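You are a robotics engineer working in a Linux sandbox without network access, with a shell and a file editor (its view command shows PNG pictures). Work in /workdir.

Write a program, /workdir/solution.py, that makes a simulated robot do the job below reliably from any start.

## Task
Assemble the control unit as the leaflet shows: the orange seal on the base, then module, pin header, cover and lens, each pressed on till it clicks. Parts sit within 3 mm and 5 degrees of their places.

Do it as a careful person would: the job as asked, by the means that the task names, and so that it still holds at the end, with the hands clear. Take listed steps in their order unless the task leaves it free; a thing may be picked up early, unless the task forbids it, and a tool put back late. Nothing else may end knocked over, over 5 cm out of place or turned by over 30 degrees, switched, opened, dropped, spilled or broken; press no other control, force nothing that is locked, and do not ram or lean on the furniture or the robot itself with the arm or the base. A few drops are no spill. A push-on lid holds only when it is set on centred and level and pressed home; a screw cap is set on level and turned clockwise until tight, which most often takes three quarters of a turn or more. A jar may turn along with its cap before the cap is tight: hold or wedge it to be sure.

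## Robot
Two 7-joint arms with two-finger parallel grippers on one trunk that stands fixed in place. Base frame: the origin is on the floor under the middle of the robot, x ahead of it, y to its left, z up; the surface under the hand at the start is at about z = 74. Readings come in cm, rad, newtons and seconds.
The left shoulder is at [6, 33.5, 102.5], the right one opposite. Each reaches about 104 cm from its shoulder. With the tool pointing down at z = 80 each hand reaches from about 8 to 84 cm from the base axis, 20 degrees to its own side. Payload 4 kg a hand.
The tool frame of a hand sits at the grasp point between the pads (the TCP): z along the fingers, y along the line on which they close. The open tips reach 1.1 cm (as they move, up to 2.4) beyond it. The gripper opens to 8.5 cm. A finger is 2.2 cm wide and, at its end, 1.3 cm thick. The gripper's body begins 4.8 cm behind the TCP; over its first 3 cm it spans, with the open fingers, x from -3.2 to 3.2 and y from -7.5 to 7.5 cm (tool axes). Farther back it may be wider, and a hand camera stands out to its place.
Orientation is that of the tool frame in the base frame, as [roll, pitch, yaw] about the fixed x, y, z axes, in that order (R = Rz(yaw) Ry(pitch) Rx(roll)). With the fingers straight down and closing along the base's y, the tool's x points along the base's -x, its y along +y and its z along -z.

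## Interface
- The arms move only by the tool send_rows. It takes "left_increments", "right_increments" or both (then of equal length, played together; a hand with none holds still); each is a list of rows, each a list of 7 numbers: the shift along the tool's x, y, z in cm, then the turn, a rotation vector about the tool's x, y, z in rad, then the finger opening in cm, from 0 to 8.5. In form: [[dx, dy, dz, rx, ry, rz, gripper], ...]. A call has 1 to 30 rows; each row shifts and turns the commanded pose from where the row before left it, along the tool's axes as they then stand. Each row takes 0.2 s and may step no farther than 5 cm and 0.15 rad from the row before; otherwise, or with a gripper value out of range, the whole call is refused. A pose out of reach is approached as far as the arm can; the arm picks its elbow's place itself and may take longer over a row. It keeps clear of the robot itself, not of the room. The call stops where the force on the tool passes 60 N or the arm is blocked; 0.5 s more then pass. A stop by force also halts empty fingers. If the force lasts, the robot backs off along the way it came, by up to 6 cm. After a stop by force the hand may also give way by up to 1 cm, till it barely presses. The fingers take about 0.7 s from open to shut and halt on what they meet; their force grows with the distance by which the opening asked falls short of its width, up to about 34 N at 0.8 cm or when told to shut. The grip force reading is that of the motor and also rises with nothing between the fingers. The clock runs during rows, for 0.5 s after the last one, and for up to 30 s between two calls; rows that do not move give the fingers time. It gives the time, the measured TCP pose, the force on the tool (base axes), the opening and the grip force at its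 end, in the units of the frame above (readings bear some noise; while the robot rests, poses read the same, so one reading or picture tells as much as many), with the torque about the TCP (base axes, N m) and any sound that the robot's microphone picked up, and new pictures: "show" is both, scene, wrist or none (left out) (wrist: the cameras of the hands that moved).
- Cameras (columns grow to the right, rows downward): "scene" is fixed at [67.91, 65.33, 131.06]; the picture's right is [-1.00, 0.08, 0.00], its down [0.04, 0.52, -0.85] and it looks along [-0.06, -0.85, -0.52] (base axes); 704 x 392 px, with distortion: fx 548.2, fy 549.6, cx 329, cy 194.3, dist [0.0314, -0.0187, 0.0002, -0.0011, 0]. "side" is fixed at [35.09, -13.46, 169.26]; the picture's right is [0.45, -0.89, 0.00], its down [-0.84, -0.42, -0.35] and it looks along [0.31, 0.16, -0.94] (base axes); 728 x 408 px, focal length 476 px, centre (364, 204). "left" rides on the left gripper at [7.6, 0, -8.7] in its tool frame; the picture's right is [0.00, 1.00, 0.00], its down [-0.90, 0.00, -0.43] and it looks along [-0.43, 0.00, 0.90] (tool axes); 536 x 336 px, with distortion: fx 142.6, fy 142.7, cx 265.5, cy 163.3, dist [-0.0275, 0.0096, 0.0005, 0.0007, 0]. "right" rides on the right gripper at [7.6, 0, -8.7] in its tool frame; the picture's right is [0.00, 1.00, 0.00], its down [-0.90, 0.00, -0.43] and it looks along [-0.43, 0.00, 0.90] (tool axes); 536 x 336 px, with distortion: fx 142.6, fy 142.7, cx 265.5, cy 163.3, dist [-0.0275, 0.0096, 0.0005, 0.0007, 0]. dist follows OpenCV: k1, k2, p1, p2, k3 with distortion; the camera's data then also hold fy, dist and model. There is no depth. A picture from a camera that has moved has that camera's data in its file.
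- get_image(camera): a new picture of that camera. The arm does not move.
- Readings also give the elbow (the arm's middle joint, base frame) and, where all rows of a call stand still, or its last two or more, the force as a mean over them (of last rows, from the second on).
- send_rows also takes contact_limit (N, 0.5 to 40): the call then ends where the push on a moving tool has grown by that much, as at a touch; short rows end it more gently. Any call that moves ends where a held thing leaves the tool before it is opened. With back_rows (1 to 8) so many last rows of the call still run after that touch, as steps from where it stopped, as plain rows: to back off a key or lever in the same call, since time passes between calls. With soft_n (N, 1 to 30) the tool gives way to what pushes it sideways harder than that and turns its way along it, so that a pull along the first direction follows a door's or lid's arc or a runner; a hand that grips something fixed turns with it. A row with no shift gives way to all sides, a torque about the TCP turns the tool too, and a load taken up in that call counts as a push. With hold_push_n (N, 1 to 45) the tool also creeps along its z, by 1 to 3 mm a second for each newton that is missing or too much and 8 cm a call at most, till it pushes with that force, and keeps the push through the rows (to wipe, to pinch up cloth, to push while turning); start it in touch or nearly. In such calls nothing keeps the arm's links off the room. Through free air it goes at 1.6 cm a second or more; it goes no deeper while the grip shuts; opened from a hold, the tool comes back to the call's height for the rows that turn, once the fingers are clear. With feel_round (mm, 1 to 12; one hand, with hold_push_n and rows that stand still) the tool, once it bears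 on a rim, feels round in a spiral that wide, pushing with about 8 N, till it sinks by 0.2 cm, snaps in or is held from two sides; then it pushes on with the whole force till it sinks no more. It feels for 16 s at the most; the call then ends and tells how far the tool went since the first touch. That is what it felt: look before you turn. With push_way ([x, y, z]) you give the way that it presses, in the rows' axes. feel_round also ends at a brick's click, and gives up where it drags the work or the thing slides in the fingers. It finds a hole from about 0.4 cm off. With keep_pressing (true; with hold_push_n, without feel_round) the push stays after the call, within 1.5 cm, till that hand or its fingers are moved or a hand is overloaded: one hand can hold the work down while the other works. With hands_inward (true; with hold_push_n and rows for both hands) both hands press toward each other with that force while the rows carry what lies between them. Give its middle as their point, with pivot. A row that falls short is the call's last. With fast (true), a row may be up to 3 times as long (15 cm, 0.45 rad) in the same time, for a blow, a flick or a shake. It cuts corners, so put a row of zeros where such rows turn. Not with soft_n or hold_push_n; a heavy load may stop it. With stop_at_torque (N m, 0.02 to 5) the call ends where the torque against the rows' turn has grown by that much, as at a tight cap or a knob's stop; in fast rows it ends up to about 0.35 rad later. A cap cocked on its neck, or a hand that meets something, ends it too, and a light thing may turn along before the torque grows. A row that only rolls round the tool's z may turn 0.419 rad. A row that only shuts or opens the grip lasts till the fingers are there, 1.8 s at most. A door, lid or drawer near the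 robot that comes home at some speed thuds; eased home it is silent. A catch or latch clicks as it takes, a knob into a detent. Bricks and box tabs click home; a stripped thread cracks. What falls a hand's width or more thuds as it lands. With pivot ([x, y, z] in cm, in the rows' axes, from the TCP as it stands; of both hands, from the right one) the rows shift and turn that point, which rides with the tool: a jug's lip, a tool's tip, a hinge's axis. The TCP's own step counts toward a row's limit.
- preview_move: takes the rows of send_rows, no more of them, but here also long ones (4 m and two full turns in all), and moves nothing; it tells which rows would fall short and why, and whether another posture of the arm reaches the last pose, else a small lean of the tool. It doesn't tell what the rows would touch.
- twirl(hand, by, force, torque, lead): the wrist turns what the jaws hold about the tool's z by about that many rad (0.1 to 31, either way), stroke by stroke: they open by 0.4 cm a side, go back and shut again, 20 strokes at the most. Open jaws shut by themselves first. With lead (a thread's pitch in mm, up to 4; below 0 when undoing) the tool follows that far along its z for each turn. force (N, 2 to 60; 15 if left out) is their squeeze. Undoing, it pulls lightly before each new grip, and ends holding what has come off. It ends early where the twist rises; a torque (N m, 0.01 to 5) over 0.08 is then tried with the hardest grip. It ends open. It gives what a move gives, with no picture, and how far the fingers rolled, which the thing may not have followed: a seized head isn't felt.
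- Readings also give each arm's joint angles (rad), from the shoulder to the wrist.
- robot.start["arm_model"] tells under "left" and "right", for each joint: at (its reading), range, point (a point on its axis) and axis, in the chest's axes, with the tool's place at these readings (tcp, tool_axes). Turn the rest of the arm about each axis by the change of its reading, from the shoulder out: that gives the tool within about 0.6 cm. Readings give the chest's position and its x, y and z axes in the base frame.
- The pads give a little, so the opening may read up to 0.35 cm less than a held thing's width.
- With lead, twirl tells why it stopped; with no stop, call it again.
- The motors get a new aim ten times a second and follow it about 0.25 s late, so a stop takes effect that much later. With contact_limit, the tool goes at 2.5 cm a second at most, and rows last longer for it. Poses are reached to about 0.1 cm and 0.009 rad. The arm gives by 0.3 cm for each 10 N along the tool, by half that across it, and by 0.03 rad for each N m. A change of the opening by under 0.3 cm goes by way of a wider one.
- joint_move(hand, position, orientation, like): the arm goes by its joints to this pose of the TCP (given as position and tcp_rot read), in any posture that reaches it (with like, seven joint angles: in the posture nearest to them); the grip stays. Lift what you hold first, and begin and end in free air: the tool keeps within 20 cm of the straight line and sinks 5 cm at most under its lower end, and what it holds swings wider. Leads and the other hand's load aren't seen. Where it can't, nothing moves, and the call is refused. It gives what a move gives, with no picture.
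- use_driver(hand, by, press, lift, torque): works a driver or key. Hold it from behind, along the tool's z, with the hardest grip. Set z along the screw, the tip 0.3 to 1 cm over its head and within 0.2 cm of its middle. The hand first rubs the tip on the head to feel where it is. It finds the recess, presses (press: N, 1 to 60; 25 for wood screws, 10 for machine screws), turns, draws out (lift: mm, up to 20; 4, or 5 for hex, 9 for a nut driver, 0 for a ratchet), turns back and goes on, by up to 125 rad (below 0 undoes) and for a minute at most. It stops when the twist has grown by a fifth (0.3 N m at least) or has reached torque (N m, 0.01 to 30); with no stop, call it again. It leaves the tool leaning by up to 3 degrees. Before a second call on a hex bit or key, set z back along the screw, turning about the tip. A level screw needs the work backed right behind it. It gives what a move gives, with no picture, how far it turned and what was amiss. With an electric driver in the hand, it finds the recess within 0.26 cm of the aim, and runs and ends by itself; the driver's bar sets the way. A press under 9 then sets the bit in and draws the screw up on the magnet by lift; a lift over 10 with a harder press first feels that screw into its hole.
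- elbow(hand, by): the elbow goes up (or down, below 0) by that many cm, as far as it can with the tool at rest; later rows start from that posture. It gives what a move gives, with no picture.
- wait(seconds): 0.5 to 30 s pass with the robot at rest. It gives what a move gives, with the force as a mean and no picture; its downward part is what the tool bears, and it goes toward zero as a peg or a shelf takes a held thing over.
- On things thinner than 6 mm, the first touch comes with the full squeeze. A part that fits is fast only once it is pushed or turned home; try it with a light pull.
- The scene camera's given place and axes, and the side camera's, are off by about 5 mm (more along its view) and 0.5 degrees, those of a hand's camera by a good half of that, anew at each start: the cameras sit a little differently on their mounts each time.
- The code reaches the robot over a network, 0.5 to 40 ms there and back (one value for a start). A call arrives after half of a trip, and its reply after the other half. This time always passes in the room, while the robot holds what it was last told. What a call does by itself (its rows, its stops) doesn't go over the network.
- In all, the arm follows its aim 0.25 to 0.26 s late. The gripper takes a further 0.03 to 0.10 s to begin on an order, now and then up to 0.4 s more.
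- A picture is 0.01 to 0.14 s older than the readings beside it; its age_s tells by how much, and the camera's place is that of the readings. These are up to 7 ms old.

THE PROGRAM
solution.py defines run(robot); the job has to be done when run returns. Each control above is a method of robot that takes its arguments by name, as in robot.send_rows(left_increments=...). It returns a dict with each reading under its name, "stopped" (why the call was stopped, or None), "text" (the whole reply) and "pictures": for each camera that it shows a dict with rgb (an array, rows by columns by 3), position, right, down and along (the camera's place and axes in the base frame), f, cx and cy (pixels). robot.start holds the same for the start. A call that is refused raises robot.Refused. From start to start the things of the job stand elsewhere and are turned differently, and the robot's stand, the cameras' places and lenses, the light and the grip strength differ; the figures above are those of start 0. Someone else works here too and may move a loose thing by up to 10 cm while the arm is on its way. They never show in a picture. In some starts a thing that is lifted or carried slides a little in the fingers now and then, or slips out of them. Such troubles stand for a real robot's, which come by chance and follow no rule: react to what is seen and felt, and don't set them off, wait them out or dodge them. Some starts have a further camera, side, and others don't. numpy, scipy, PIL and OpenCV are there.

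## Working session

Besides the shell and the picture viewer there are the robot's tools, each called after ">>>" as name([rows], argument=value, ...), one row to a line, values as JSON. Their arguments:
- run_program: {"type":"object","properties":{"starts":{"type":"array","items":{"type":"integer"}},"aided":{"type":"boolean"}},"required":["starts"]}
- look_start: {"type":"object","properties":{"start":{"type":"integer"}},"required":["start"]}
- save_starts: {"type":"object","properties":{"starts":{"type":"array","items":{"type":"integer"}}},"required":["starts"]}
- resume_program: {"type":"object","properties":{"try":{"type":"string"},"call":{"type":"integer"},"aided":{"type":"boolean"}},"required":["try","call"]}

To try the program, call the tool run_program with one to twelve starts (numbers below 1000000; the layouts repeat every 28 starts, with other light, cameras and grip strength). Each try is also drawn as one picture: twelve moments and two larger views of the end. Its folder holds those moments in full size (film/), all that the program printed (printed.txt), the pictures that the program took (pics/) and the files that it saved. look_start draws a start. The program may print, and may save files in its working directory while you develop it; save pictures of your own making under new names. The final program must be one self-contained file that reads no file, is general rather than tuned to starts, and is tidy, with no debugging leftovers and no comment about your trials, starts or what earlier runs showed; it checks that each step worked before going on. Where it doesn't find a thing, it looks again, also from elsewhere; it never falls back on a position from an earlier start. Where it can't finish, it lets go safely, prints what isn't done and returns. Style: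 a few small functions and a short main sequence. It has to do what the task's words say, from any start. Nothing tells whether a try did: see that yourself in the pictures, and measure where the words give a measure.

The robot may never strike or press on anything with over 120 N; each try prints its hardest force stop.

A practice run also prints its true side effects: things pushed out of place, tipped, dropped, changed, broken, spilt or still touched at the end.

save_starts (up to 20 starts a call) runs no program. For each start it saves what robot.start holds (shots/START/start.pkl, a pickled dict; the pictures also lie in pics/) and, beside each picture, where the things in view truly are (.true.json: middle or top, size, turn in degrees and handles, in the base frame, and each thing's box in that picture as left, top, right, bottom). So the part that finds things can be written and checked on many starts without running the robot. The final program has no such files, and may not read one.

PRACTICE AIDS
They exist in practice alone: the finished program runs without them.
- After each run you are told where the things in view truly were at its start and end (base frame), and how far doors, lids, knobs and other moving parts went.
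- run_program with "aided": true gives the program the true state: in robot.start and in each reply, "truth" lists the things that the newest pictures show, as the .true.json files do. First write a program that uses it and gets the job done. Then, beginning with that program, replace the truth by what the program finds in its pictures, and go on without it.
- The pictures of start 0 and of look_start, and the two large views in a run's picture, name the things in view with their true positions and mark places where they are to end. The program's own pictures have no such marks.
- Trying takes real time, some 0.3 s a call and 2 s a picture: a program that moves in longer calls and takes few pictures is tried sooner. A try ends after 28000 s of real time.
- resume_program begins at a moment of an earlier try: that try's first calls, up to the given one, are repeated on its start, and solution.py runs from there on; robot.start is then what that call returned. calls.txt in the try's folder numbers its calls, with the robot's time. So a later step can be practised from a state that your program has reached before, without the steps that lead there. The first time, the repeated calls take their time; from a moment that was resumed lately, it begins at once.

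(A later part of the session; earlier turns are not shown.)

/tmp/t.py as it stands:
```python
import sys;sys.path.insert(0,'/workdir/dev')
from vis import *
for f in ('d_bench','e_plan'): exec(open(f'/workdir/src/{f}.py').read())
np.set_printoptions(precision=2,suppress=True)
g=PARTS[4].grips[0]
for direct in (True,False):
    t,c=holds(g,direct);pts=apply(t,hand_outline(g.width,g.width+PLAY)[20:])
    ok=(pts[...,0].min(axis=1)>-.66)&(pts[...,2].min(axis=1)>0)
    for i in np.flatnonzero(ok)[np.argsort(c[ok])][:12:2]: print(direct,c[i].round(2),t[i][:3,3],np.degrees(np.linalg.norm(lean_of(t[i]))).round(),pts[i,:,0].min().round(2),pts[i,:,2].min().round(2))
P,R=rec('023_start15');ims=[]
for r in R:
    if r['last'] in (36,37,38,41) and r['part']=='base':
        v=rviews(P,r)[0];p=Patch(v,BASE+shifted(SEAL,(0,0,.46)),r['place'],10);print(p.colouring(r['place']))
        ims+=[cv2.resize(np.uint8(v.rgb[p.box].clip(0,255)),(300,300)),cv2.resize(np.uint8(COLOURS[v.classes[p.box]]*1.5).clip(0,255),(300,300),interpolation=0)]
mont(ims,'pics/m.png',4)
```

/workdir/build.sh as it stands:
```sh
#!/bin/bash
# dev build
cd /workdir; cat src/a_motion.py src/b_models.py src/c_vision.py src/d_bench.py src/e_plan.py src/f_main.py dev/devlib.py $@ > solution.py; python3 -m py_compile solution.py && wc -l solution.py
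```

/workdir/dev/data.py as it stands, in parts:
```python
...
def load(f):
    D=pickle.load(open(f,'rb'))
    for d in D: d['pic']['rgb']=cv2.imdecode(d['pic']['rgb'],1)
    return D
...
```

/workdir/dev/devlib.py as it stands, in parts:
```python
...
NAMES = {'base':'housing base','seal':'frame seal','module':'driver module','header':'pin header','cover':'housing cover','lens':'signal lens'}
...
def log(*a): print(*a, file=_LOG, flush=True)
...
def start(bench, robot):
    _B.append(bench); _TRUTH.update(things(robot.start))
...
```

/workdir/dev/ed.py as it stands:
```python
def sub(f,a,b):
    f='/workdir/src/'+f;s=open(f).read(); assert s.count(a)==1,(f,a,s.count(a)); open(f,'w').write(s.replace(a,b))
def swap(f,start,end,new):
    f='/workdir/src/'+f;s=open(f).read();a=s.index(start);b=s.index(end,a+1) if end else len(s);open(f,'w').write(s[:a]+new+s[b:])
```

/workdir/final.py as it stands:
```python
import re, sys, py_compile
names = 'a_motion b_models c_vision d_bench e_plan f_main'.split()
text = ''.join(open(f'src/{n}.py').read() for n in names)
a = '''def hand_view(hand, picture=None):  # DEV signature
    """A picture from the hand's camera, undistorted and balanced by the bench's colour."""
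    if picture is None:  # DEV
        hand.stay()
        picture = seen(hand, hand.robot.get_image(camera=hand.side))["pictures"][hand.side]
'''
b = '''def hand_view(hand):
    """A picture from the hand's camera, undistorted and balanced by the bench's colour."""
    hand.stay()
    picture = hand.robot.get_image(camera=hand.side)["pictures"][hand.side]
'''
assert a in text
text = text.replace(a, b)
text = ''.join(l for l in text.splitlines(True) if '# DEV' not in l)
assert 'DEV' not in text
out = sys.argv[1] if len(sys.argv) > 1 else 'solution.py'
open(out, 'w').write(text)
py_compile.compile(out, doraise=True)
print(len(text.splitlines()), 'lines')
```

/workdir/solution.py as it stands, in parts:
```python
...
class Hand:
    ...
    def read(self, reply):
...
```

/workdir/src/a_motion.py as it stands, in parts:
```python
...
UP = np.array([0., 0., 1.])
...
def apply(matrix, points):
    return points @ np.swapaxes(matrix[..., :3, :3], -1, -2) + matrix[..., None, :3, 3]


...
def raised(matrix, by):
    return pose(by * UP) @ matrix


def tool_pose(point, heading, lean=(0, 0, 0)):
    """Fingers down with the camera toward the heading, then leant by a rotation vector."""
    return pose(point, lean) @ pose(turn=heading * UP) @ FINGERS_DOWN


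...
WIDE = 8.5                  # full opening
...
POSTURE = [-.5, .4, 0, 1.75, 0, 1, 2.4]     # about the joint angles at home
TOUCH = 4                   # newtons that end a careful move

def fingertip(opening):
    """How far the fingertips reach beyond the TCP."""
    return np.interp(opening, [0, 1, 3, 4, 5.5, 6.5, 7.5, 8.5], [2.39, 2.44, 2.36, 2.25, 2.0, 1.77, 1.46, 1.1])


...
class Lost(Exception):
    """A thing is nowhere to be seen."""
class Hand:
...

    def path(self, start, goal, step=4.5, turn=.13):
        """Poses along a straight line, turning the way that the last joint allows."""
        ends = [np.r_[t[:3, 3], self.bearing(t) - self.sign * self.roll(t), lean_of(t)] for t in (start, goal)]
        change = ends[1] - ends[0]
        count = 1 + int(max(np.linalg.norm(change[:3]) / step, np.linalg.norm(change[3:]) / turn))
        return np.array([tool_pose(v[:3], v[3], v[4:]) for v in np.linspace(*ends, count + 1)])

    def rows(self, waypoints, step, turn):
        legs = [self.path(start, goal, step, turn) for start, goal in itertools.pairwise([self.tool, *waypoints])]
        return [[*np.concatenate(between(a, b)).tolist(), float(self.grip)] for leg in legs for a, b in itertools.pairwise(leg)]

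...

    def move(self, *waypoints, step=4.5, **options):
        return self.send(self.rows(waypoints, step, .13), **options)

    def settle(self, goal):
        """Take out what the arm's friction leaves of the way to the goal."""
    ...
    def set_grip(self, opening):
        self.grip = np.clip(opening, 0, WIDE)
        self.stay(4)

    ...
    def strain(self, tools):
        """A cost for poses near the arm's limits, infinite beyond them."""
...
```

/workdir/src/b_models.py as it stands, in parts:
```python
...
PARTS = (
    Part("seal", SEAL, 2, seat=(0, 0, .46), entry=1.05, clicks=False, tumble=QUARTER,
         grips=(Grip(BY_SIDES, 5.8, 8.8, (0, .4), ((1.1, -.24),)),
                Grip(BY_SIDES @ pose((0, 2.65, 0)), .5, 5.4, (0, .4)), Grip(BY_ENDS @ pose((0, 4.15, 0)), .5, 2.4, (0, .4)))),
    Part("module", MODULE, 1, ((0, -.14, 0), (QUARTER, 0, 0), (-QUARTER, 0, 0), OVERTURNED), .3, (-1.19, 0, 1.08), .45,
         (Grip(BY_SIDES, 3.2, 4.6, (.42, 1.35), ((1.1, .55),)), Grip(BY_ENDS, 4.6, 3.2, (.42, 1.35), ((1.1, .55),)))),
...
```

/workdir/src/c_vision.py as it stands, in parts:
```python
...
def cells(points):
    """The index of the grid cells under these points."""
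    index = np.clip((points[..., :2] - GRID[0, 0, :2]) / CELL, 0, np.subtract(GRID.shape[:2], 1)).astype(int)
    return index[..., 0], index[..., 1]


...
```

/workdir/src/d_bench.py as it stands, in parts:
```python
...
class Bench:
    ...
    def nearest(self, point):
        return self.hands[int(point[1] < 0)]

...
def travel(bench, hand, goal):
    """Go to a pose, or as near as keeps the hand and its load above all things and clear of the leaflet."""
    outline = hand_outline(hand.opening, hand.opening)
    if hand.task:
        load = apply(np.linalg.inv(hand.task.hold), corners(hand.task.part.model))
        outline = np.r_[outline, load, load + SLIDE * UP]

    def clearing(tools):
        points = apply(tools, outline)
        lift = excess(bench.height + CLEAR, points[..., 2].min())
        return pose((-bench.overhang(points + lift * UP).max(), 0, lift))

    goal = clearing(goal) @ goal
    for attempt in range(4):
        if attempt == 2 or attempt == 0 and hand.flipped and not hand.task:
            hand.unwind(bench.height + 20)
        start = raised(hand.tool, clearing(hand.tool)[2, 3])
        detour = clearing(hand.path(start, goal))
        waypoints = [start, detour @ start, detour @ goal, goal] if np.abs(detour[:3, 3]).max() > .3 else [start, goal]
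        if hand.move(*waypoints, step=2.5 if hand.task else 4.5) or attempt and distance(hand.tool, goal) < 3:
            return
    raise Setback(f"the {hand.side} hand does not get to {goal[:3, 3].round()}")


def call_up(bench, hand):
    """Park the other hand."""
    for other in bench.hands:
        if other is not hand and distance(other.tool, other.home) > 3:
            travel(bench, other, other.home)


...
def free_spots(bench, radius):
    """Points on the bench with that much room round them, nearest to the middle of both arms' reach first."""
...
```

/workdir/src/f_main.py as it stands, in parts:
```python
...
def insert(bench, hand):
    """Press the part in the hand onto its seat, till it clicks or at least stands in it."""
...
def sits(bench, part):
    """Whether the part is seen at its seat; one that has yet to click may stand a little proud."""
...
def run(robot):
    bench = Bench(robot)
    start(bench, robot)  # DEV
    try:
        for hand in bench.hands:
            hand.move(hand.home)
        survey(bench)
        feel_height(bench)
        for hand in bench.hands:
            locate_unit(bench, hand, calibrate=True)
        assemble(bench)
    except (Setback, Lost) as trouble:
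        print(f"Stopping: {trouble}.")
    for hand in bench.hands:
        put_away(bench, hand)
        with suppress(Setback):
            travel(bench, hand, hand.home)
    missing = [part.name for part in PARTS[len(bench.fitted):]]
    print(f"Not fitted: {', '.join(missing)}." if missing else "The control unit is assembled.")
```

```bash
cd /workdir && python3 - <<'E'
import sys; sys.path.insert(0,'dev')
from ed import *
sub('a_motion.py','def path(self, start, goal, step=4.5, turn=.13):','def path(self, start, goal, step=STEP, turn=TURN):')
sub('a_motion.py','def move(self, *waypoints, step=4.5, **options):','def move(self, *waypoints, step=STEP, **options):')
sub('a_motion.py','self.rows(waypoints, step, .13)','self.rows(waypoints, step, TURN)')
sub('a_motion.py','TOUCH = 4 ','STEP, TURN = 4.5, .12       # the most that a row shifts and turns\nTOUCH = 4 ')
sub('d_bench.py','step=2.5 if hand.task else 4.5','step=2.5 if hand.task else STEP')
sub('f_main.py','except (Setback, Lost) as trouble:','except (Setback, Lost, robot.Refused) as trouble:')
E
cat > dev/x8.py <<'E'

# scenario: press the seated seal hard at four places
_bring = bring
def bring(bench, part, tried):
    if part.name == 'module':
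        for x, y, turn in ((0, 2.65, 0), (0, -2.65, 0)):
            top = apply(bench.base, np.array([[x, y + np.sign(y) * 1.0, .86]]))[0]
            hand = bench.nearest(top); h = np.arctan2(bench.base[1, 0], bench.base[0, 0])
            tool = min((tool_pose(top + fingertip(0) * UP, h + k) for k in (0, np.pi)), key=lambda t: hand.strain(t[None])[0])
            call_up(bench, hand); travel(bench, hand, raised(tool, 3)); hand.set_grip(0)
            hand.move(raised(tool, 1), step=.6, contact_limit=TOUCH); hand.settle(raised(tool, 1))
            for z in np.arange(.6, -1.2, -.15):
                hand.move(raised(tool, z), step=.1); log('press %.2f' % (hand.tool[2, 3] - tool[2, 3]), hand.force, hand.clicks)
                if hand.force[2] > 25: break
            hand.move(raised(tool, 3), step=.6); hand.set_grip(WIDE); sits(bench, PARTS[0])
        log(_TRUTH['frame seal'])
        raise Lost('test over')
    _bring(bench, part, tried)
E
./build.sh dev/x8.py
```

```text
1297 solution.py
```

>>> run_program(starts=[1012], aided=true)

```text
start 1012: the program ran to its end; ended at 308 s after 176 calls; force stops 0; side effects: none; picture: runs/028_start1012/film.png
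truly, at the start (base frame, cm): housing base middle [71.0, -6.4, 74.7], turned -118.0 degrees; frame seal middle [57.7, 26.0, 74.2], turned -121.0 degrees; driver module middle [72.2, 5.0, 75.3], turned -10.0 degrees; pin header middle [58.2, -1.5, 75.8], turned 111.0 degrees; housing cover middle [54.5, -28.5, 75.5], turned -47.0 degrees; signal lens middle [57.8, -17.1, 74.8], turned -1.0 degrees; seal rest middle [56.5, 8.0, 74.5], turned -90.0 degrees; header stand middle [68.5, 9.0, 74.6], turned -90.0 degrees; lens stand middle [69.5, -29.0, 74.6], turned -90.0 degrees
truly, at the end (base frame, cm): housing base middle [70.4, -6.1, 74.7], turned -117.0 degrees; frame seal middle [70.4, -6.2, 74.7], turned -117.0 degrees; driver module middle [72.2, 5.0, 75.3], turned -10.0 degrees; pin header middle [58.2, -1.5, 75.8], turned 111.0 degrees; housing cover middle [54.5, -28.5, 75.5], turned -47.0 degrees; signal lens middle [57.8, -17.1, 74.8], turned -1.0 degrees; lens stand middle [69.5, -29.0, 74.6], turned -90.0 degrees
Stopping: test over.
Not fitted: module, header, cover, lens.
```

```bash
cd /workdir && grep -a "press\|heard\|sits\|frame seal" runs/028_start1012/log.txt | cut -c1-220 | awk '!/^press/ || NR%2'
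```

```text
    moved frame seal [70.9, -6.3, 76.6] -> [70.9, -6.4, 74.7] -118.0 0
sits    seal   r #24 at [70.86 -6.33 74.67] yaw -117 tilt 0.2 share [0.6  0.67 0.63] | err [-0.04  0.07 -0.03] yaw 1 true tilt 0 | vs expected [0.02 0.03 0.02] [-0.2  0.1  0.3]
press 0.56 [0.7 0.8 0.2] 0
press 0.33 [-0.7  0.  -1. ] 0
press 0.04 [-0.4  0.5  1.9] 0
press 0.03 [-0.1 -0.6  8.5] 0
press -0.02 [ 2.6 -3.1 17.9] 0
    moved frame seal [70.9, -6.4, 74.7] -> [70.3, -6.0, 74.7] -117.0 0
sits    seal   r #27 at [70.25 -5.95 74.7 ] yaw -117 tilt 0.6 share [0.65 0.68 0.6 ] | err [-0.05  0.05 -0.  ] yaw -0 true tilt 0 | vs expected [-0.03 -0.05  0.05] [ 0.5 -0.2  0.1]
press 0.66 [ 0.2 -0.8 -0.3] 0
press 0.31 [ 0.5 -0.2 -0.7] 0
press 0.02 [ 0.  -0.3  1.1] 0
press -0.04 [-4.4 -0.2  4.7] 0
press -0.03 [-4.5 -2.9 17.5] 0
sits    seal   r #30 at [70.38 -6.12 74.71] yaw -117 tilt 0.5 share [0.63 0.66 0.63] | err [-0.02  0.08  0.01] yaw -0 true tilt 0 | vs expected [0.06 0.09 0.06] [-0.2  0.5 -0.2]
{'name': 'frame seal', 'centre': [70.4, -6.2, 74.7], 'size': [8.8, 5.8, 0.4], 'yaw': -117.0, 'tilt': 0, 'foot_top_z': [74.5, 74.9]}
```

```bash
cd /workdir && python3 final.py /tmp/t.py && python3 - <<'E'
import ast,collections
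src=open('/tmp/t.py').read(); t=ast.parse(src)
loads=collections.Counter(n.id for n in ast.walk(t) if isinstance(n,ast.Name) and isinstance(n.ctx,ast.Load))
attrs=collections.Counter(n.attr for n in ast.walk(t) if isinstance(n,ast.Attribute) and isinstance(n.ctx,ast.Load))
for n in ast.walk(t):
    if isinstance(n,(ast.FunctionDef,ast.ClassDef)) and not loads[n.name] and not attrs[n.name]: print('unused def',n.name)
    if isinstance(n,ast.Name) and isinstance(n.ctx,ast.Store) and not loads[n.id] and not attrs[n.id] and n.id!='_': print('unused name',n.id,n.lineno)
    if isinstance(n,ast.Attribute) and isinstance(n.ctx,ast.Store) and not attrs[n.attr]: print('unused attr',n.attr)
    if isinstance(n,ast.FunctionDef):
        l={m.id for m in ast.walk(n) if isinstance(m,ast.Name) and isinstance(m.ctx,ast.Load)}
        for a in n.args.args:
            if a.arg not in l and a.arg!='self': print('unused arg',n.name,a.arg)
        for m in ast.walk(n):
            if isinstance(m,ast.Name) and isinstance(m.ctx,ast.Store) and m.id not in l and m.id!='_': print('unused local',n.name,m.id)
f=[(n.end_lineno-n.lineno+1,n.name) for n in ast.walk(t) if isinstance(n,ast.FunctionDef)]
print(len(f),sorted(f)[-8:]); print(max(map(len,src.splitlines())), sum(len(l)>120 for l in src.splitlines()))
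E
ls dev; diff <(sed -n '/^# scenario/,$p' runs/021_start*/solution.py 2>/dev/null | head -0) /dev/null; d=$(ls -d runs/021_start* | head -1); awk '/^def peek/{p=1} p' $d/solution.py | tail -n +8
```

```text
1199 lines
unused def run
unused def __init__
unused def __init__
unused def __init__
unused def __init__
109 [(19, 'holds'), (19, 'take'), (20, 'insert'), (20, 'refine'), (21, 'locate'), (22, 'travel'), (23, 'plans'), (25, 'equations')]
132 26
b_models_param.py
bias.py
brief.py
c1.py
crop.py
data.py
devlib.py
dims.py
e1.py
e2.py
e3.py
e4.py
ed.py
fitvar.py
g.sh
gate.py
h.sh
hyp.py
hypall.py
inhand.py
lens2.py
lens3.py
lens4.py
lensfit.py
lensshow.py
lensup.py
lib0.py
meas.py
pic.py
remeasure.py
short.py
slips.py
vis.py
x1.py
x2.py
x3.py
x4.py
x5.py
x6.py
x7.py
x8.py

# scenario: drops brought about on purpose, and a cover turned over
import os
_START = int(os.getcwd().split('start')[-1]); _RNG = np.random.default_rng(_START); _DONE = set(); ATTEMPTS = 17
OVER = {16, 17, 18}; PLAIN = {21, 22, 23}
_insert = insert
def insert(bench, hand):
    part = hand.task.part
    if part.name not in _DONE and _START not in PLAIN and (part.name == 'lens' if _START in OVER else _RNG.random() < (.8 if part.clicks else .4)):
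        _DONE.add(part.name)
        things_ = [p for n, p in bench.points.items() if n not in [q.name for q in (*bench.fitted, part)]] + [t['centre'] for n, t in _TRUTH.items() if n != NAMES[part.name] and 'leaflet' not in n]
        things_ = [p for p in things_ if bench.beyond[cells(np.array(p))] < -9 and p[1] * hand.sign > -12] or [free_spots(bench, 4)[0]]
        point = np.array(things_[_RNG.integers(len(things_))]) + np.r_[_RNG.uniform(-3, 3, 2), 0]
        if _START in OVER: point = free_spots(bench, 4)[0]
        goal = hand.tool.copy(); goal[:3, 3] = point
        travel(bench, hand, goal)
        log('SCENARIO drop', part.name, hand.tool[:3, 3])
        hand.set_grip(hand.opening + 1.5)
    _insert(bench, hand)
def spoil(bench, part, turns, mirrored=False):
    global holds
    place, views = locate(bench, part, [part.model]); survey(bench)
    point = free_spots(bench, np.abs(corners(part.model)[:, :2]).max() + 3.5)[0]
    goals = [(p, 0) for turn in turns for p in resting(part.model, point, turn, np.arange(12) * np.pi / 6)]
    real = holds
    if mirrored: holds = lambda grip: (grip.overturn @ real(grip)[0], real(grip)[1])
    options = plans(bench, part, place, views, goals, False, []); holds = real
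    for cost, plan in sorted(options, key=lambda option: option[0]):
        pick, put = place @ plan.pick, plan.goal @ plan.hold
        call_up(bench, plan.hand)
        if plan.hand.reaches(raised(pick, CLEAR), pick, raised(pick, CLEAR), raised(put, CLEAR), put):
            report_plan(cost, plan, place); log('SCENARIO spoil', part.name)
            try: take(bench, plan, views); set_down(bench, plan.hand); let_go(bench, plan.hand)
            except Setback as e: log('SETBACK', e); put_away(bench, plan.hand)
            return
_assemble = assemble
def assemble(bench):
    if _START in OVER: spoil(bench, PARTS[3], [(0, 2.15, 0), (0, -2.15, 0)])
    _assemble(bench)
```

```bash
cd /workdir && cat > dev/x9.py <<'E'

# scenario: drops brought about on purpose
import os
_START = int(os.getcwd().split('start')[-1]); _RNG = np.random.default_rng(_START); _DONE = set()
_insert = insert
def insert(bench, hand):
    part = hand.task.part
    if part.name not in _DONE and _RNG.random() < .7:
        things_ = [p for n, p in bench.points.items() if n not in [q.name for q in (*bench.fitted, part)]] + [t['centre'] for n, t in _TRUTH.items() if n != NAMES[part.name] and 'leaflet' not in n]
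        things_ = [p for p in things_ if bench.beyond[cells(np.array(p))] < -9 and p[1] * hand.sign > -12] or [free_spots(bench, 4)[0]]
        point = np.array(things_[_RNG.integers(len(things_))]) + np.r_[_RNG.uniform(-4, 4, 2), 0]
        goal = hand.tool.copy(); goal[:3, 3] = point
        _DONE.add(part.name)
        travel(bench, hand, goal)
        log('SCENARIO drop', part.name, hand.tool[:3, 3])
        hand.set_grip(hand.opening + 1.5)
    _DONE.add(part.name)
    _insert(bench, hand)
E
./build.sh dev/x9.py
```

```text
1297 solution.py
```

>>> run_program(starts=[2000,2001,2002,2003,2004,2005,2006,2007,2008,2009,2010,2011], aided=true)

```text
start 2000: the program ran to its end; ended at 1702 s after 1103 calls; force stops 0; side effects: none; picture: runs/029_start2000/film.png
truly, at the start (base frame, cm): housing base middle [65.7, -7.7, 74.7], turned 5.0 degrees; frame seal middle [62.3, -17.2, 74.2], turned -157.0 degrees; driver module middle [72.1, 12.0, 75.4], turned 32.0 degrees; pin header middle [76.2, 0.1, 75.8], turned -173.0 degrees; housing cover middle [51.0, -2.4, 75.5], turned -140.0 degrees; signal lens middle [62.7, -34.9, 74.8], turned -161.0 degrees; seal rest middle [56.5, 8.0, 74.5], turned -90.0 degrees; header stand middle [68.9, 12.3, 74.6], turned -109.0 degrees; lens stand middle [69.5, -29.0, 74.6], turned -90.0 degrees; control unit leaflet middle [92.2, -15.4, 87.3], turned -89.0 degrees
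truly, at the end (base frame, cm): housing base middle [65.4, -7.2, 74.7], turned 6.0 degrees; frame seal middle [65.4, -7.3, 74.7], turned -174.0 degrees; driver module middle [64.2, -7.4, 76.0], turned 6.0 degrees; pin header middle [68.0, -7.0, 76.8], turned 5.0 degrees; housing cover middle [65.4, -7.2, 76.4], turned 5.0 degrees; signal lens middle [63.9, -7.4, 78.2], turned -175.0 degrees; lens stand middle [69.5, -29.0, 74.6], turned -90.0 degrees
Trying again: the seal has slipped out of the fingers.
Trying again: the seal has slipped out of the fingers.
Trying again: the module has slipped out of the fingers.
Trying again: the header has slipped out of the fingers.
Trying again: the cover has slipped out of the fingers.
Trying again: the lens has slipped out of the fingers.
Trying again: the lens has slipped out of the fingers.
The control unit is assembled.

start 2001: the program ran to its end; ended at 860 s after 577 calls; force stops 0; side effects: none; picture: runs/029_start2001/film.png
truly, at the start (base frame, cm): housing base middle [57.6, -7.2, 74.7], turned 12.0 degrees; frame seal middle [52.7, -21.2, 74.2], turned 76.0 degrees; driver module middle [70.3, 23.1, 74.8], turned -179.0 degrees; pin header middle [70.0, 1.6, 74.7], turned 93.0 degrees; housing cover middle [60.5, -34.7, 75.5], turned -140.0 degrees; signal lens middle [50.8, 5.8, 74.8], turned -143.0 degrees; seal rest middle [51.5, 13.0, 74.5], turned -90.0 degrees; header stand middle [68.3, 11.2, 74.6], turned -84.0 degrees; lens stand middle [64.5, -24.0, 74.6], turned -90.0 degrees
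truly, at the end (base frame, cm): housing base middle [57.7, -7.7, 74.7], turned 13.0 degrees; frame seal middle [57.7, -7.6, 74.7], turned 12.0 degrees; driver module middle [56.5, -7.9, 76.0], turned 13.0 degrees; pin header middle [60.3, -7.1, 76.8], turned -170.0 degrees; housing cover middle [57.7, -7.7, 76.4], turned 12.0 degrees; signal lens middle [56.2, -8.0, 78.2], turned 25.0 degrees; lens stand middle [64.5, -24.0, 74.6], turned -90.0 degrees
Trying again: the seal has slipped out of the fingers.
Trying again: the module has slipped out of the fingers.
Trying again: the right hand does not get to [72. 11. 83.].
Trying again: the lens has slipped out of the fingers.
The control unit is assembled.

start 2002: the program ran to its end; ended at 833 s after 545 calls; force stops 0; side effects: none; picture: runs/029_start2002/film.png
truly, at the start (base frame, cm): housing base middle [63.0, -12.4, 74.7], turned 151.0 degrees; frame seal middle [60.5, 22.9, 74.2], turned -171.0 degrees; driver module middle [74.3, -13.9, 74.8], turned -116.0 degrees; pin header middle [48.4, -0.1, 75.8], turned -25.0 degrees; housing cover middle [58.1, -32.2, 75.5], turned -143.0 degrees; signal lens middle [57.5, -25.1, 74.8], turned 19.0 degrees; seal rest middle [56.5, 13.0, 74.5], turned -90.0 degrees; header stand middle [68.5, 14.0, 74.6], turned -90.0 degrees; lens stand middle [69.5, -24.0, 74.6], turned -90.0 degrees
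truly, at the end (base frame, cm): housing base middle [63.1, -12.5, 74.7], turned 151.0 degrees; frame seal middle [63.1, -12.4, 74.7], turned 151.0 degrees; driver module middle [74.3, -13.9, 74.8], turned -116.0 degrees; pin header middle [48.4, -0.1, 75.8], turned -25.0 degrees; housing cover middle [58.1, -32.2, 75.5], turned -143.0 degrees; signal lens middle [57.5, -25.1, 74.8], turned 19.0 degrees
Trying again: the right hand does not get to [ 74. -14.  81.].
Trying again: the right hand does not get to [ 74. -14.  81.].
Trying again: the right hand does not get to [ 74. -14.  81.].
Trying again: the right hand does not get to [ 74. -14.  81.].
Trying again: the right hand does not get to [ 74. -14.  81.].
Trying again: the right hand does not get to [ 74. -14.  81.].
Trying again: the right hand does not get to [ 74. -14.  81.].
Trying again: the right hand does not get to [ 74. -14.  81.].
Trying again: the right hand does not get to [ 74. -14.  81.].
Trying again: the right hand does not get to [ 74. -14.  81.].
Trying again: the right hand does not get to [ 74. -14.  81.].
Trying again: the right hand does not get to [ 74. -14.  81.].
Trying again: the right hand does not get to [ 74. -14.  81.].
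Trying again: the right hand does not get to [ 74. -14.  81.].
Trying again: the right hand does not get to [ 74. -14.  81.].
Trying again: the right hand does not get to [ 74. -14.  81.].
Trying again: the right hand does not get to [ 74. -14.  81.].
Trying again: the right hand does not get to [ 74. -14.  81.].
Trying again: the right hand does not get to [ 74. -14.  81.].
Trying again: the right hand does not get to [ 74. -14.  81.].
Trying again: the right hand does not get to [ 74. -14.  81.].
Trying again: the right hand does not get to [ 74. -14.  81.].
Trying again: the right hand does not get to [ 74. -14.  81.].
Trying again: the right hand does not get to [ 74. -14.  81.].
Trying again: the right hand does not get to [ 74. -14.  81.].
Trying again: the right hand does not get to [ 74. -14.  81.].
Trying again: the right hand does not get to [ 74. -14.  81.].
Trying again: the right hand does not get to [ 74. -14.  81.].
Trying again: the right hand does not get to [ 74. -14.  81.].
Trying again: the right hand does not get to [ 74. -14.  81.].
Trying again: the right hand does not get to [ 74. -14.  81.].
Not fitted: module, header, cover, lens.

start 2003: the program ran to its end; ended at 993 s after 629 calls; force stops 0; side effects: none; picture: runs/029_start2003/film.png
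truly, at the start (base frame, cm): housing base middle [57.3, -5.2, 74.7], turned 135.0 degrees; frame seal middle [48.6, 18.2, 74.2], turned -151.0 degrees; driver module middle [69.7, 19.8, 75.3], turned -13.0 degrees; pin header middle [60.2, 30.6, 75.8], turned -127.0 degrees; housing cover middle [60.5, 10.9, 75.5], turned -123.0 degrees; signal lens middle [57.3, -15.2, 74.8], turned 164.0 degrees; seal rest middle [56.5, 23.0, 74.5], turned -90.0 degrees; lens stand middle [69.5, -14.0, 74.6], turned -90.0 degrees; header stand middle [72.7, 19.4, 74.6], turned -95.0 degrees
truly, at the end (base frame, cm): housing base middle [65.8, 1.9, 74.7], turned 135.0 degrees; frame seal middle [65.8, 1.8, 74.7], turned 135.0 degrees; driver module middle [66.7, 1.1, 76.0], turned 135.0 degrees; pin header middle [63.9, 3.8, 76.8], turned -45.0 degrees; housing cover middle [65.8, 1.9, 76.4], turned 135.0 degrees; signal lens middle [66.9, 0.8, 78.2], turned -52.0 degrees; seal rest middle [56.5, 23.0, 74.5], turned -90.0 degrees; brass stem middle [68.5, -85.5, 77.3], turned -90.0 degrees
Trying again: the seal has slipped out of the fingers.
Trying again: the base is not to be seen.
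Trying again: the header has slipped out of the fingers.
Trying again: the cover has slipped out of the fingers.
Trying again: the lens has slipped out of the fingers.
The control unit is assembled.

start 2004: the program ran to its end; ended at 2438 s after 1270 calls; force stops 0; side effects: none; picture: runs/029_start2004/film.png
truly, at the start (base frame, cm): housing base middle [60.6, -2.6, 74.7], turned -179.0 degrees; frame seal middle [78.2, -7.2, 74.2], turned -34.0 degrees; driver module middle [53.9, 7.5, 74.8], turned 68.0 degrees; pin header middle [77.7, -17.8, 75.8], turned -86.0 degrees; housing cover middle [62.7, -12.8, 75.5], turned 162.0 degrees; signal lens middle [70.8, 0.8, 74.8], turned 112.0 degrees; seal rest middle [61.5, 13.0, 74.5], turned -90.0 degrees; header stand middle [73.5, 14.0, 74.6], turned -90.0 degrees; lens stand middle [74.5, -24.0, 74.6], turned -90.0 degrees
truly, at the end (base frame, cm): housing base middle [60.6, -2.6, 74.7], turned -179.0 degrees; frame seal middle [80.2, -17.2, 76.1], turned -34.0 degrees; driver module middle [53.9, 7.5, 74.8], turned 68.0 degrees; pin header middle [77.7, -17.8, 75.8], turned -86.0 degrees; housing cover middle [62.7, -12.8, 75.5], turned 162.0 degrees; signal lens middle [70.8, 0.8, 74.8], turned 112.0 degrees
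Trying again: the seal has slipped out of the fingers.
Trying again: no hand can take the seal as it lies.
Trying again: no hand can take the seal as it lies.
Trying again: no hand can take the seal as it lies.
Trying again: no hand can take the seal as it lies.
Trying again: no hand can take the seal as it lies.
Trying again: no hand can take the seal as it lies.
Trying again: no hand can take the seal as it lies.
Trying again: no hand can take the seal as it lies.
Trying again: no hand can take the seal as it lies.
Trying again: no hand can take the seal as it lies.
Trying again: no hand can take the seal as it lies.
Trying again: no hand can take the seal as it lies.
Trying again: no hand can take the seal as it lies.
Trying again: no hand can take the seal as it lies.
Trying again: no hand can take the seal as it lies.
Trying again: no hand can take the seal as it lies.
Trying again: no hand can take the seal as it lies.
Trying again: no hand can take the seal as it lies.
Trying again: no hand can take the seal as it lies.
Trying again: no hand can take the seal as it lies.
Trying again: no hand can take the seal as it lies.
Trying again: no hand can take the seal as it lies.
Trying again: no hand can take the seal as it lies.
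Trying again: no hand can take the seal as it lies.
Trying again: no hand can take the seal as it lies.
Trying again: no hand can take the seal as it lies.
Trying again: no hand can take the seal as it lies.
Trying again: no hand can take the seal as it lies.
Trying again: no hand can take the seal as it lies.
Trying again: no hand can take the seal as it lies.
Trying again: no hand can take the seal as it lies.
Not fitted: seal, module, header, cover, lens.

start 2005: the program ran to its end; ended at 1244 s after 796 calls; force stops 0; side effects: none; picture: runs/029_start2005/film.png
truly, at the start (base frame, cm): housing base middle [59.2, -11.7, 74.7], turned 46.0 degrees; frame seal middle [61.3, 35.3, 74.2], turned 45.0 degrees; driver module middle [74.7, 2.6, 74.8], turned -130.0 degrees; pin header middle [75.4, 19.0, 75.8], turned 118.0 degrees; housing cover middle [59.3, 2.1, 75.5], turned -69.0 degrees; signal lens middle [44.4, 2.0, 74.8], turned 62.0 degrees; seal rest middle [56.5, 23.0, 74.5], turned -90.0 degrees; header stand middle [68.5, 24.0, 74.6], turned -90.0 degrees; lens stand middle [69.5, -14.0, 74.6], turned -90.0 degrees
truly, at the end (base frame, cm): housing base middle [59.3, -11.8, 74.7], turned 45.0 degrees; frame seal middle [59.3, -11.8, 74.7], turned 46.0 degrees; driver module middle [58.5, -12.7, 76.0], turned 46.0 degrees; pin header middle [61.2, -9.9, 76.8], turned -135.0 degrees; housing cover middle [59.3, -11.8, 76.4], turned 45.0 degrees; signal lens middle [58.2, -12.9, 78.2], turned -161.0 degrees; seal rest middle [56.5, 23.0, 74.5], turned -90.0 degrees; brass stem middle [68.5, -85.5, 77.3], turned -90.0 degrees; header stand middle [68.5, 24.0, 74.6], turned -90.0 degrees
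Trying again: the module has slipped out of the fingers.
Trying again: the header has slipped out of the fingers.
Trying again: the cover has slipped out of the fingers.
Trying again: the lens has slipped out of the fingers.
The control unit is assembled.

start 2006: the program ran to its end; ended at 78 s after 40 calls; force stops 0; side effects: none; picture: runs/029_start2006/film.png
truly, at the start (base frame, cm): housing base middle [70.1, 2.5, 74.7], turned 1.0 degrees; frame seal middle [54.5, 6.8, 74.2], turned 84.0 degrees; driver module middle [61.5, 35.4, 74.8], turned 70.0 degrees; pin header middle [54.7, 38.2, 75.8], turned 0.0 degrees; housing cover middle [57.1, -6.8, 75.5], turned 142.0 degrees; signal lens middle [66.5, -19.9, 74.8], turned 163.0 degrees; seal rest middle [61.5, 23.0, 74.5], turned -90.0 degrees; header stand middle [73.5, 24.0, 74.6], turned -90.0 degrees; lens stand middle [74.5, -14.0, 74.6], turned -90.0 degrees
truly, at the end (base frame, cm): housing base middle [70.1, 2.5, 74.7], turned 1.0 degrees; frame seal middle [54.5, 6.8, 74.2], turned 84.0 degrees; driver module middle [61.5, 35.4, 74.8], turned 70.0 degrees; pin header middle [54.7, 38.2, 75.8], turned 0.0 degrees; housing cover middle [57.1, -6.8, 75.5], turned 142.0 degrees; signal lens middle [66.5, -19.9, 74.8], turned 163.0 degrees; seal rest middle [61.5, 23.0, 74.5], turned -90.0 degrees
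Stopping: the left hand does not get to [70.  3. 82.].
Not fitted: seal, module, header, cover, lens.

start 2007: the program ran to its end; ended at 911 s after 544 calls; force stops 0; side effects: none; picture: runs/029_start2007/film.png
truly, at the start (base frame, cm): housing base middle [66.2, 0.8, 74.7], turned 90.0 degrees; frame seal middle [61.0, 27.6, 75.0], turned -107.0 degrees; driver module middle [72.8, 25.1, 75.7], turned -105.0 degrees; pin header middle [72.1, 4.8, 75.8], turned -172.0 degrees; housing cover middle [55.0, 12.1, 75.5], turned -81.0 degrees; signal lens middle [75.4, 1.5, 74.8], turned -115.0 degrees; seal rest middle [61.5, 23.0, 74.5], turned -90.0 degrees; header stand middle [73.4, 24.0, 74.6], turned -87.0 degrees; lens stand middle [74.5, -14.0, 74.6], turned -90.0 degrees
truly, at the end (base frame, cm): housing base middle [66.0, 0.5, 74.7], turned 91.0 degrees; frame seal middle [66.0, 0.5, 74.7], turned -89.0 degrees; driver module middle [66.0, -0.7, 76.0], turned 91.0 degrees; pin header middle [65.9, 3.2, 76.8], turned 91.0 degrees; housing cover middle [66.9, -2.5, 76.9], turned -91.0 degrees; signal lens middle [75.4, 1.5, 74.8], turned -115.0 degrees; seal rest middle [61.5, 23.0, 74.5], turned -90.0 degrees
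Trying again: the module has slipped out of the fingers.
Trying again: the header has slipped out of the fingers.
Trying again: the cover has slipped out of the fingers.
Stopping: the base is not to be seen.
Not fitted: cover, lens.

start 2008: the program ran to its end; ended at 1048 s after 679 calls; force stops 0; side effects: none; picture: runs/029_start2008/film.png
truly, at the start (base frame, cm): housing base middle [61.6, -2.6, 74.7], turned 168.0 degrees; frame seal middle [48.6, -4.7, 74.2], turned -104.0 degrees; driver module middle [76.8, -7.1, 74.8], turned -76.0 degrees; pin header middle [54.7, 5.9, 75.8], turned 141.0 degrees; housing cover middle [60.7, -15.0, 75.5], turned -39.0 degrees; signal lens middle [58.9, -29.0, 74.8], turned -116.0 degrees; seal rest middle [56.5, 13.0, 74.5], turned -90.0 degrees; header stand middle [68.5, 14.0, 74.6], turned -90.0 degrees; lens stand middle [69.5, -24.0, 74.6], turned -90.0 degrees
truly, at the end (base frame, cm): housing base middle [62.1, -2.6, 74.7], turned 168.0 degrees; frame seal middle [62.1, -2.6, 74.7], turned -13.0 degrees; driver module middle [63.2, -2.9, 76.0], turned 168.0 degrees; pin header middle [59.4, -2.0, 76.8], turned 167.0 degrees; housing cover middle [62.1, -2.6, 76.4], turned 167.0 degrees; signal lens middle [63.5, -2.9, 78.2], turned 132.0 degrees
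Trying again: the module has slipped out of the fingers.
Trying again: the cover has slipped out of the fingers.
Trying again: the lens has slipped out of the fingers.
The control unit is assembled.

start 2009: the program ran to its end; ended at 1282 s after 821 calls; force stops 0; side effects: none; picture: runs/029_start2009/film.png
truly, at the start (base frame, cm): housing base middle [53.3, -9.3, 74.7], turned -107.0 degrees; frame seal middle [58.8, 5.5, 74.2], turned 145.0 degrees; driver module middle [78.4, -4.0, 74.8], turned -114.0 degrees; pin header middle [67.8, 30.3, 75.8], turned -161.0 degrees; housing cover middle [66.3, -15.6, 75.5], turned -100.0 degrees; signal lens middle [70.0, 2.2, 74.8], turned 82.0 degrees; seal rest middle [61.5, 18.0, 74.5], turned -90.0 degrees; header stand middle [73.5, 19.0, 74.6], turned -90.0 degrees
truly, at the end (base frame, cm): housing base middle [53.1, -9.8, 74.7], turned -107.0 degrees; frame seal middle [53.2, -9.7, 74.7], turned -107.0 degrees; driver module middle [53.5, -8.6, 76.0], turned -107.0 degrees; pin header middle [52.3, -12.4, 76.8], turned -108.0 degrees; housing cover middle [53.1, -9.8, 76.4], turned -107.0 degrees; signal lens middle [53.6, -8.3, 78.2], turned 142.0 degrees
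Trying again: the seal has slipped out of the fingers.
Trying again: the seal has slipped out of the fingers.
Trying again: the module has slipped out of the fingers.
Trying again: something is in the way to the module.
Trying again: the header has slipped out of the fingers.
Trying again: the cover has slipped out of the fingers.
The control unit is assembled.

start 2010: the program ran to its end; ended at 1210 s after 753 calls; force stops 0; side effects: none; picture: runs/029_start2010/film.png
truly, at the start (base frame, cm): housing base middle [63.5, 1.8, 74.7], turned 176.0 degrees; frame seal middle [62.5, 21.0, 74.7], turned 117.0 degrees; driver module middle [73.3, -11.5, 74.8], turned -74.0 degrees; pin header middle [78.6, 32.3, 75.8], turned 179.0 degrees; housing cover middle [67.4, -22.1, 75.5], turned 162.0 degrees; signal lens middle [68.4, -4.5, 74.8], turned 42.0 degrees; seal rest middle [64.3, 14.2, 74.5], turned -71.0 degrees; header stand middle [78.5, 14.0, 74.6], turned -90.0 degrees; lens stand middle [79.5, -24.0, 74.6], turned -90.0 degrees
truly, at the end (base frame, cm): housing base middle [63.6, 1.9, 74.7], turned 175.0 degrees; frame seal middle [63.6, 1.9, 74.7], turned 175.0 degrees; driver module middle [64.8, 1.8, 76.0], turned 176.0 degrees; pin header middle [60.9, 2.1, 76.8], turned -5.0 degrees; housing cover middle [63.6, 1.9, 76.4], turned 175.0 degrees; signal lens middle [65.1, 1.8, 78.2], turned 68.0 degrees
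Trying again: the seal has slipped out of the fingers.
Trying again: the header has slipped out of the fingers.
Trying again: the cover has slipped out of the fingers.
Trying again: the lens has slipped out of the fingers.
The control unit is assembled.

start 2011: the program ran to its end; ended at 899 s after 519 calls; force stops 0; side effects: none; picture: runs/029_start2011/film.png
truly, at the start (base frame, cm): housing base middle [66.9, -15.5, 74.7], turned 80.0 degrees; frame seal middle [77.8, 36.2, 74.2], turned -172.0 degrees; driver module middle [58.5, 11.4, 74.8], turned -178.0 degrees; pin header middle [82.8, -0.2, 75.8], turned -152.0 degrees; housing cover middle [61.7, 2.6, 75.5], turned 32.0 degrees; signal lens middle [75.4, -22.5, 74.8], turned 12.0 degrees; seal rest middle [66.5, 23.0, 74.5], turned -90.0 degrees; header stand middle [78.5, 24.0, 74.6], turned -90.0 degrees; lens stand middle [79.5, -14.0, 74.6], turned -90.0 degrees
truly, at the end (base frame, cm): housing base middle [67.0, -15.4, 74.7], turned 80.0 degrees; frame seal middle [67.0, -15.5, 74.7], turned 80.0 degrees; driver module middle [66.8, -16.6, 76.0], turned 80.0 degrees; pin header middle [67.5, -12.8, 76.8], turned -100.0 degrees; housing cover middle [65.2, -18.6, 77.1], turned 36.0 degrees; signal lens middle [75.4, -22.5, 74.8], turned 12.0 degrees; seal rest middle [66.5, 23.0, 74.5], turned -90.0 degrees
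Trying again: the right hand does not get to [ 77. -13.  83.].
Trying again: the header has slipped out of the fingers.
Trying again: the cover has slipped out of the fingers.
Stopping: the base is not to be seen.
Not fitted: cover, lens.
```

```bash
cd /workdir && grep -av "^locate\|^sits" runs/029_start2006/log.txt | cut -c1-260 | head -8; echo; grep -a "> right\|unwound" runs/029_start2002/log.txt | cut -c1-260 | sed -n 1,8p; echo;  grep -a -B4 "does not get" runs/029_start2011/log.txt runs/029_start2001/log.txt -h| cut -c1-260
```

```text
    > left 15s [64.6  11.39 94.12] left hand out of reach, approached as far as the arm can: row 23 (row 23: joint 1 at its end (1 is at the shoulder); short by 0.5 cm and 0.105 rad)
    > left 16s [64.74 11.35 94.14] left hand out of reach, approached as far as the arm can: row 2 (row 2: joint 1 at its end (1 is at the shoulder); short by 0.4 cm and 0.07 rad)
    > left 20s [62.97 10.04 94.09] left hand out of reach, approached as far as the arm can: row 13 (row 13: joint 1 at its end (1 is at the shoulder); short by 0.4 cm and 0.105 rad)
    > left 21s [62.56  9.67 94.05] left hand out of reach, approached as far as the arm can: row 4 (row 4: joint 1 at its end (1 is at the shoulder); short by 0.3 cm and 0.052 rad)
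    > right 60s [67.72 -6.97 76.4 ] stopped in row 16 (right hand): touch
felt right [67.75 -7.   74.  ] 74.005 [-0.1  0.   0. ] [ 0.14  0.02 -0.  ]
    > left 70s [66.62  9.04 82.8 ] left hand out of reach, approached as far as the arm can: row 14 (row 14: joint 1 at its end (1 is at the shoulder); short by 2.9 cm and 0.035 rad)
    > left 71s [66.62  9.05 82.81] left hand out of reach, approached as far as the arm can: row 2 (row 2: joint 1 at its end (1 is at the shoulder); short by 3.7 cm and 0.052 rad)

    > right 36s [ 64.54 -11.23  94.05] right hand out of reach, approached as far as the arm can: row 23 (row 23: joint 1 at its end (1 is at the shoulder); short by 0.5 cm and 0.105 rad)
    > right 38s [ 64.72 -11.19  94.03] right hand out of reach, approached as far as the arm can: row 2 (row 2: joint 1 at its end (1 is at the shoulder); short by 0.4 cm and 0.087 rad)
    > right 42s [62.56 -9.56 94.12] right hand out of reach, approached as far as the arm can: row 15 (row 15: joint 1 at its end (1 is at the shoulder); short by 0.3 cm and 0.052 rad)
    > right 43s [62.13 -9.29 93.98] right hand out of reach, approached as far as the arm can: row 4 (row 4: joint 1 at its end (1 is at the shoulder); short by 0.4 cm and 0.035 rad)
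    > right 191s [ 70.12 -13.42  81.43] right hand out of reach, approached as far as the arm can: row 3 (row 3: joint 1 at its end (1 is at the shoulder); short by 0.4 cm and 0.0 rad)
    > right 192s [ 70.24 -13.39  81.4 ] right hand out of reach, approached as far as the arm can: row 2 (row 2: joint 1 at its end (1 is at the shoulder); short by 4.1 cm and 0.017 rad)
    > right 193s [ 70.29 -13.52  82.54] right hand out of reach, approached as far as the arm can: row 1 (row 1: joint 1 at its end (1 is at the shoulder); short by 0.7 cm and 0.035 rad)
    > right 194s [ 70.32 -13.6   82.4 ] right hand out of reach, approached as far as the arm can: row 2 (row 2: joint 1 at its end (1 is at the shoulder); short by 4.0 cm and 0.052 rad)

    > right 311s [73.46 -8.2  83.17] right hand out of reach, approached as far as the arm can: row 2 (row 2: joint 4 at its end (1 is at the shoulder); short by 1.2 cm and 0.017 rad)
    > right 312s [73.29 -8.25 86.78] right hand out of reach, approached as far as the arm can: row 3 (row 3: joint 4 at its end (1 is at the shoulder); short by 1.9 cm and 0.122 rad)
    > right 313s [73.81 -9.08 86.22] right hand out of reach, approached as far as the arm can: row 2 (row 2: joint 4 at its end (1 is at the shoulder); short by 1.2 cm and 0.035 rad)
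    > right 314s [74.26 -9.77 85.59] right hand out of reach, approached as far as the arm can: row 2 (row 2: joint 4 at its end (1 is at the shoulder); short by 1.1 cm and 0.035 rad)
SETBACK the right hand does not get to [ 77. -13.  83.]
--
    > right 584s [69.84  2.02 83.26] right hand out of reach, approached as far as the arm can: row 2 (row 2: joint 4 at its end (1 is at the shoulder); short by 2.2 cm and 0.0 rad)
    > right 585s [69.53  1.98 85.94] right hand out of reach, approached as far as the arm can: row 2 (row 2: joint 4 at its end (1 is at the shoulder); short by 1.0 cm and 0.017 rad)
    > right 586s [69.53  2.29 85.72] right hand out of reach, approached as far as the arm can: row 2 (row 2: joint 4 at its end (1 is at the shoulder); short by 1.9 cm and 0.0 rad)
    > right 587s [69.58  2.59 85.64] right hand out of reach, approached as far as the arm can: row 2 (row 2: joint 4 at its end (1 is at the shoulder); short by 2.0 cm and 0.017 rad)
SETBACK the right hand does not get to [72. 11. 83.]
```

```bash
cd /workdir && for r in 016 021 023 024 026 027 029; do echo -n "$r: j1 "; grep -al "joint 1 at its end" runs/${r}_*/log.txt | wc -l | tr '\n' ' '; echo -n " j4 "; grep -al "joint 4 at its end" runs/${r}_*/log.txt | wc -l| tr '\n' ' '; echo -n " unwound "; grep -al "unwound" runs/${r}_*/log.txt | wc -l; done; grep -al "joint 1 at its end" runs/029_*/log.txt; python3 - <<'E'
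import pickle,numpy as np
np.set_printoptions(precision=2,suppress=True,linewidth=170)
for r in ['029_start2006','027_start1026','029_start2002','026_start1022']:
    P,R=pickle.load(open(f'runs/{r}/rec.pkl','rb'))
    print(r)
    for p in (P[:3] if r[-1]=='6' else P[3:6]): print(' ',p['side'],p['tool'][:3,3],np.array(p['q']))
import glob
s=pickle.load(open(sorted(glob.glob('shots/*/start.pkl'))[0],'rb'))
for side in('left','right'): print([j['range'] for j in s['arm_model'][side]['joints']] if 'joints' in s['arm_model'][side] else s['arm_model'][side])
E
```

```text
016: j1 0  j4 1  unwound 0
021: j1 0  j4 1  unwound 0
023: j1 0  j4 0  unwound 2
024: j1 0  j4 0  unwound 3
026: j1 0  j4 1  unwound 0
027: j1 0  j4 0  unwound 0
029: j1 2  j4 3  unwound 2
runs/029_start2002/log.txt
runs/029_start2006/log.txt
029_start2006
  left [56.76 17.85 93.85] [ 2.78 -1.02  1.72  1.39  1.    1.54  1.92]
  left [64.74 11.36 94.12] [ 3.06 -1.17  1.67  0.93  1.19  1.72 -0.45]
  left [62.55  9.65 94.05] [ 3.06 -1.15  1.69  1.01  1.15  1.69 -2.05]
027_start1026
  left [56.69 18.02 93.8 ] [-0.2   0.8  -0.96  1.35  0.66  1.32  2.13]
  left [66.11  9.98 94.19] [ 0.28  0.93 -0.25  0.75  0.2   1.48 -0.45]
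  left [61.98  9.01 93.85] [ 0.41  0.8   0.01  1.   -0.01  1.34 -1.8 ]
029_start2002
  right [ 57.01 -17.94  94.01] [ 2.8  -0.95  1.84  1.38  0.91  1.47  1.98]
  right [ 64.72 -11.19  94.04] [ 3.06 -1.21  1.58  0.93  1.27  1.77 -0.46]
  right [62.16 -9.31 94.01] [ 3.06 -1.14  1.7   1.02  1.14  1.68 -2.31]
026_start1022
  right [ 57.15 -17.89  93.91] [ 0.01  0.67 -0.49  1.34  0.32  1.21  2.38]
  right [ 65.81 -10.    94.03] [ 0.43  0.9   0.2   0.79 -0.16  1.46 -0.29]
  right [62.11 -9.09 94.02] [ 0.61  0.83  0.48  0.99 -0.35  1.4  -1.6 ]
{'at': [-0.03229, 0.50911, -0.60301, 1.372, 0.28728, 1.34774, 2.56738], 'range': [[-3.05433, 3.05433], [-2.19911, 2.19911], [-3.05433, 3.05433], [0.03491, 2.53073], [-3.05433, 3.05433], [-2.04204, 2.04204], [-3.05433, 3.05433]], 'point': [[6.0, 33.0, -12.84], [5.98, 33.54, 0.0], [16.21, 34.51, 18.37], [26.16, 34.3, 36.92], [42.93, 22.73, 32.48], [51.6, 17.1, 30.14], [51.59, 17.08, 13.39]], 'axis': [[0.0, 0.0, -1.0], [-0.0323, 0.9995, 0.0], [0.4872, 0.0158, 0.8732], [0.4683, 0.8392, -0.2764], [0.8188, -0.5297, -0.2211], [0.5432, 0.8396, -0.0001], [0.0, -0.0001, -1.0]], 'slides': [False, False, False, False, False, False, False], 'tcp': [51.59, 17.08, -0.81], 'tool_axes': [[-1.0, 0.0001, 0.0], [0.0001, 1.0, -0.0001], [0.0, -0.0001, -1.0]]}
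{'at': [-0.74089, 0.63478, -1.46852, 1.55753, 0.63198, 1.52001, 2.4014], 'range': [[-3.05433, 3.05433], [-2.19911, 2.19911], [-3.05433, 3.05433], [0.03491, 2.53073], [-3.05433, 3.05433], [-2.04204, 2.04204], [-3.05433, 3.05433]], 'point': [[6.0, -33.0, -12.84], [5.64, -33.4, 0.0], [14.41, -42.29, 16.94], [23.28, -50.31, 34.26], [38.33, -35.89, 33.59], [46.13, -28.75, 33.06], [46.13, -28.73, 16.32]], 'axis': [[0.0, 0.0, 1.0], [0.675, 0.7378, 0.0], [-0.4375, 0.4002, -0.8052], [-0.5221, 0.6161, 0.5898], [-0.7379, -0.6731, 0.0499], [-0.6739, 0.7388, -0.0002], [-0.0007, -0.0003, 1.0]], 'slides': [False, False, False, False, False, False, False], 'tcp': [46.14, -28.73, 2.11], 'tool_axes': [[-1.0, 0.0007, -0.0007], [0.0007, 1.0, 0.0003], [0.0007, 0.0003, -1.0]]}
```

>>> save_starts(starts=[2002,2006,2001,2011])

```text
shots/2002: start.pkl, pics/000_scene.true.json, pics/000_right.true.json, pics/000_left.true.json, pics/000_side.true.json
shots/2006: start.pkl, pics/000_scene.true.json, pics/000_right.true.json, pics/000_left.true.json, pics/000_side.true.json
shots/2001: start.pkl, pics/000_scene.true.json, pics/000_right.true.json, pics/000_left.true.json, pics/000_side.true.json
shots/2011: start.pkl, pics/000_scene.true.json, pics/000_right.true.json, pics/000_left.true.json, pics/000_side.true.json
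```

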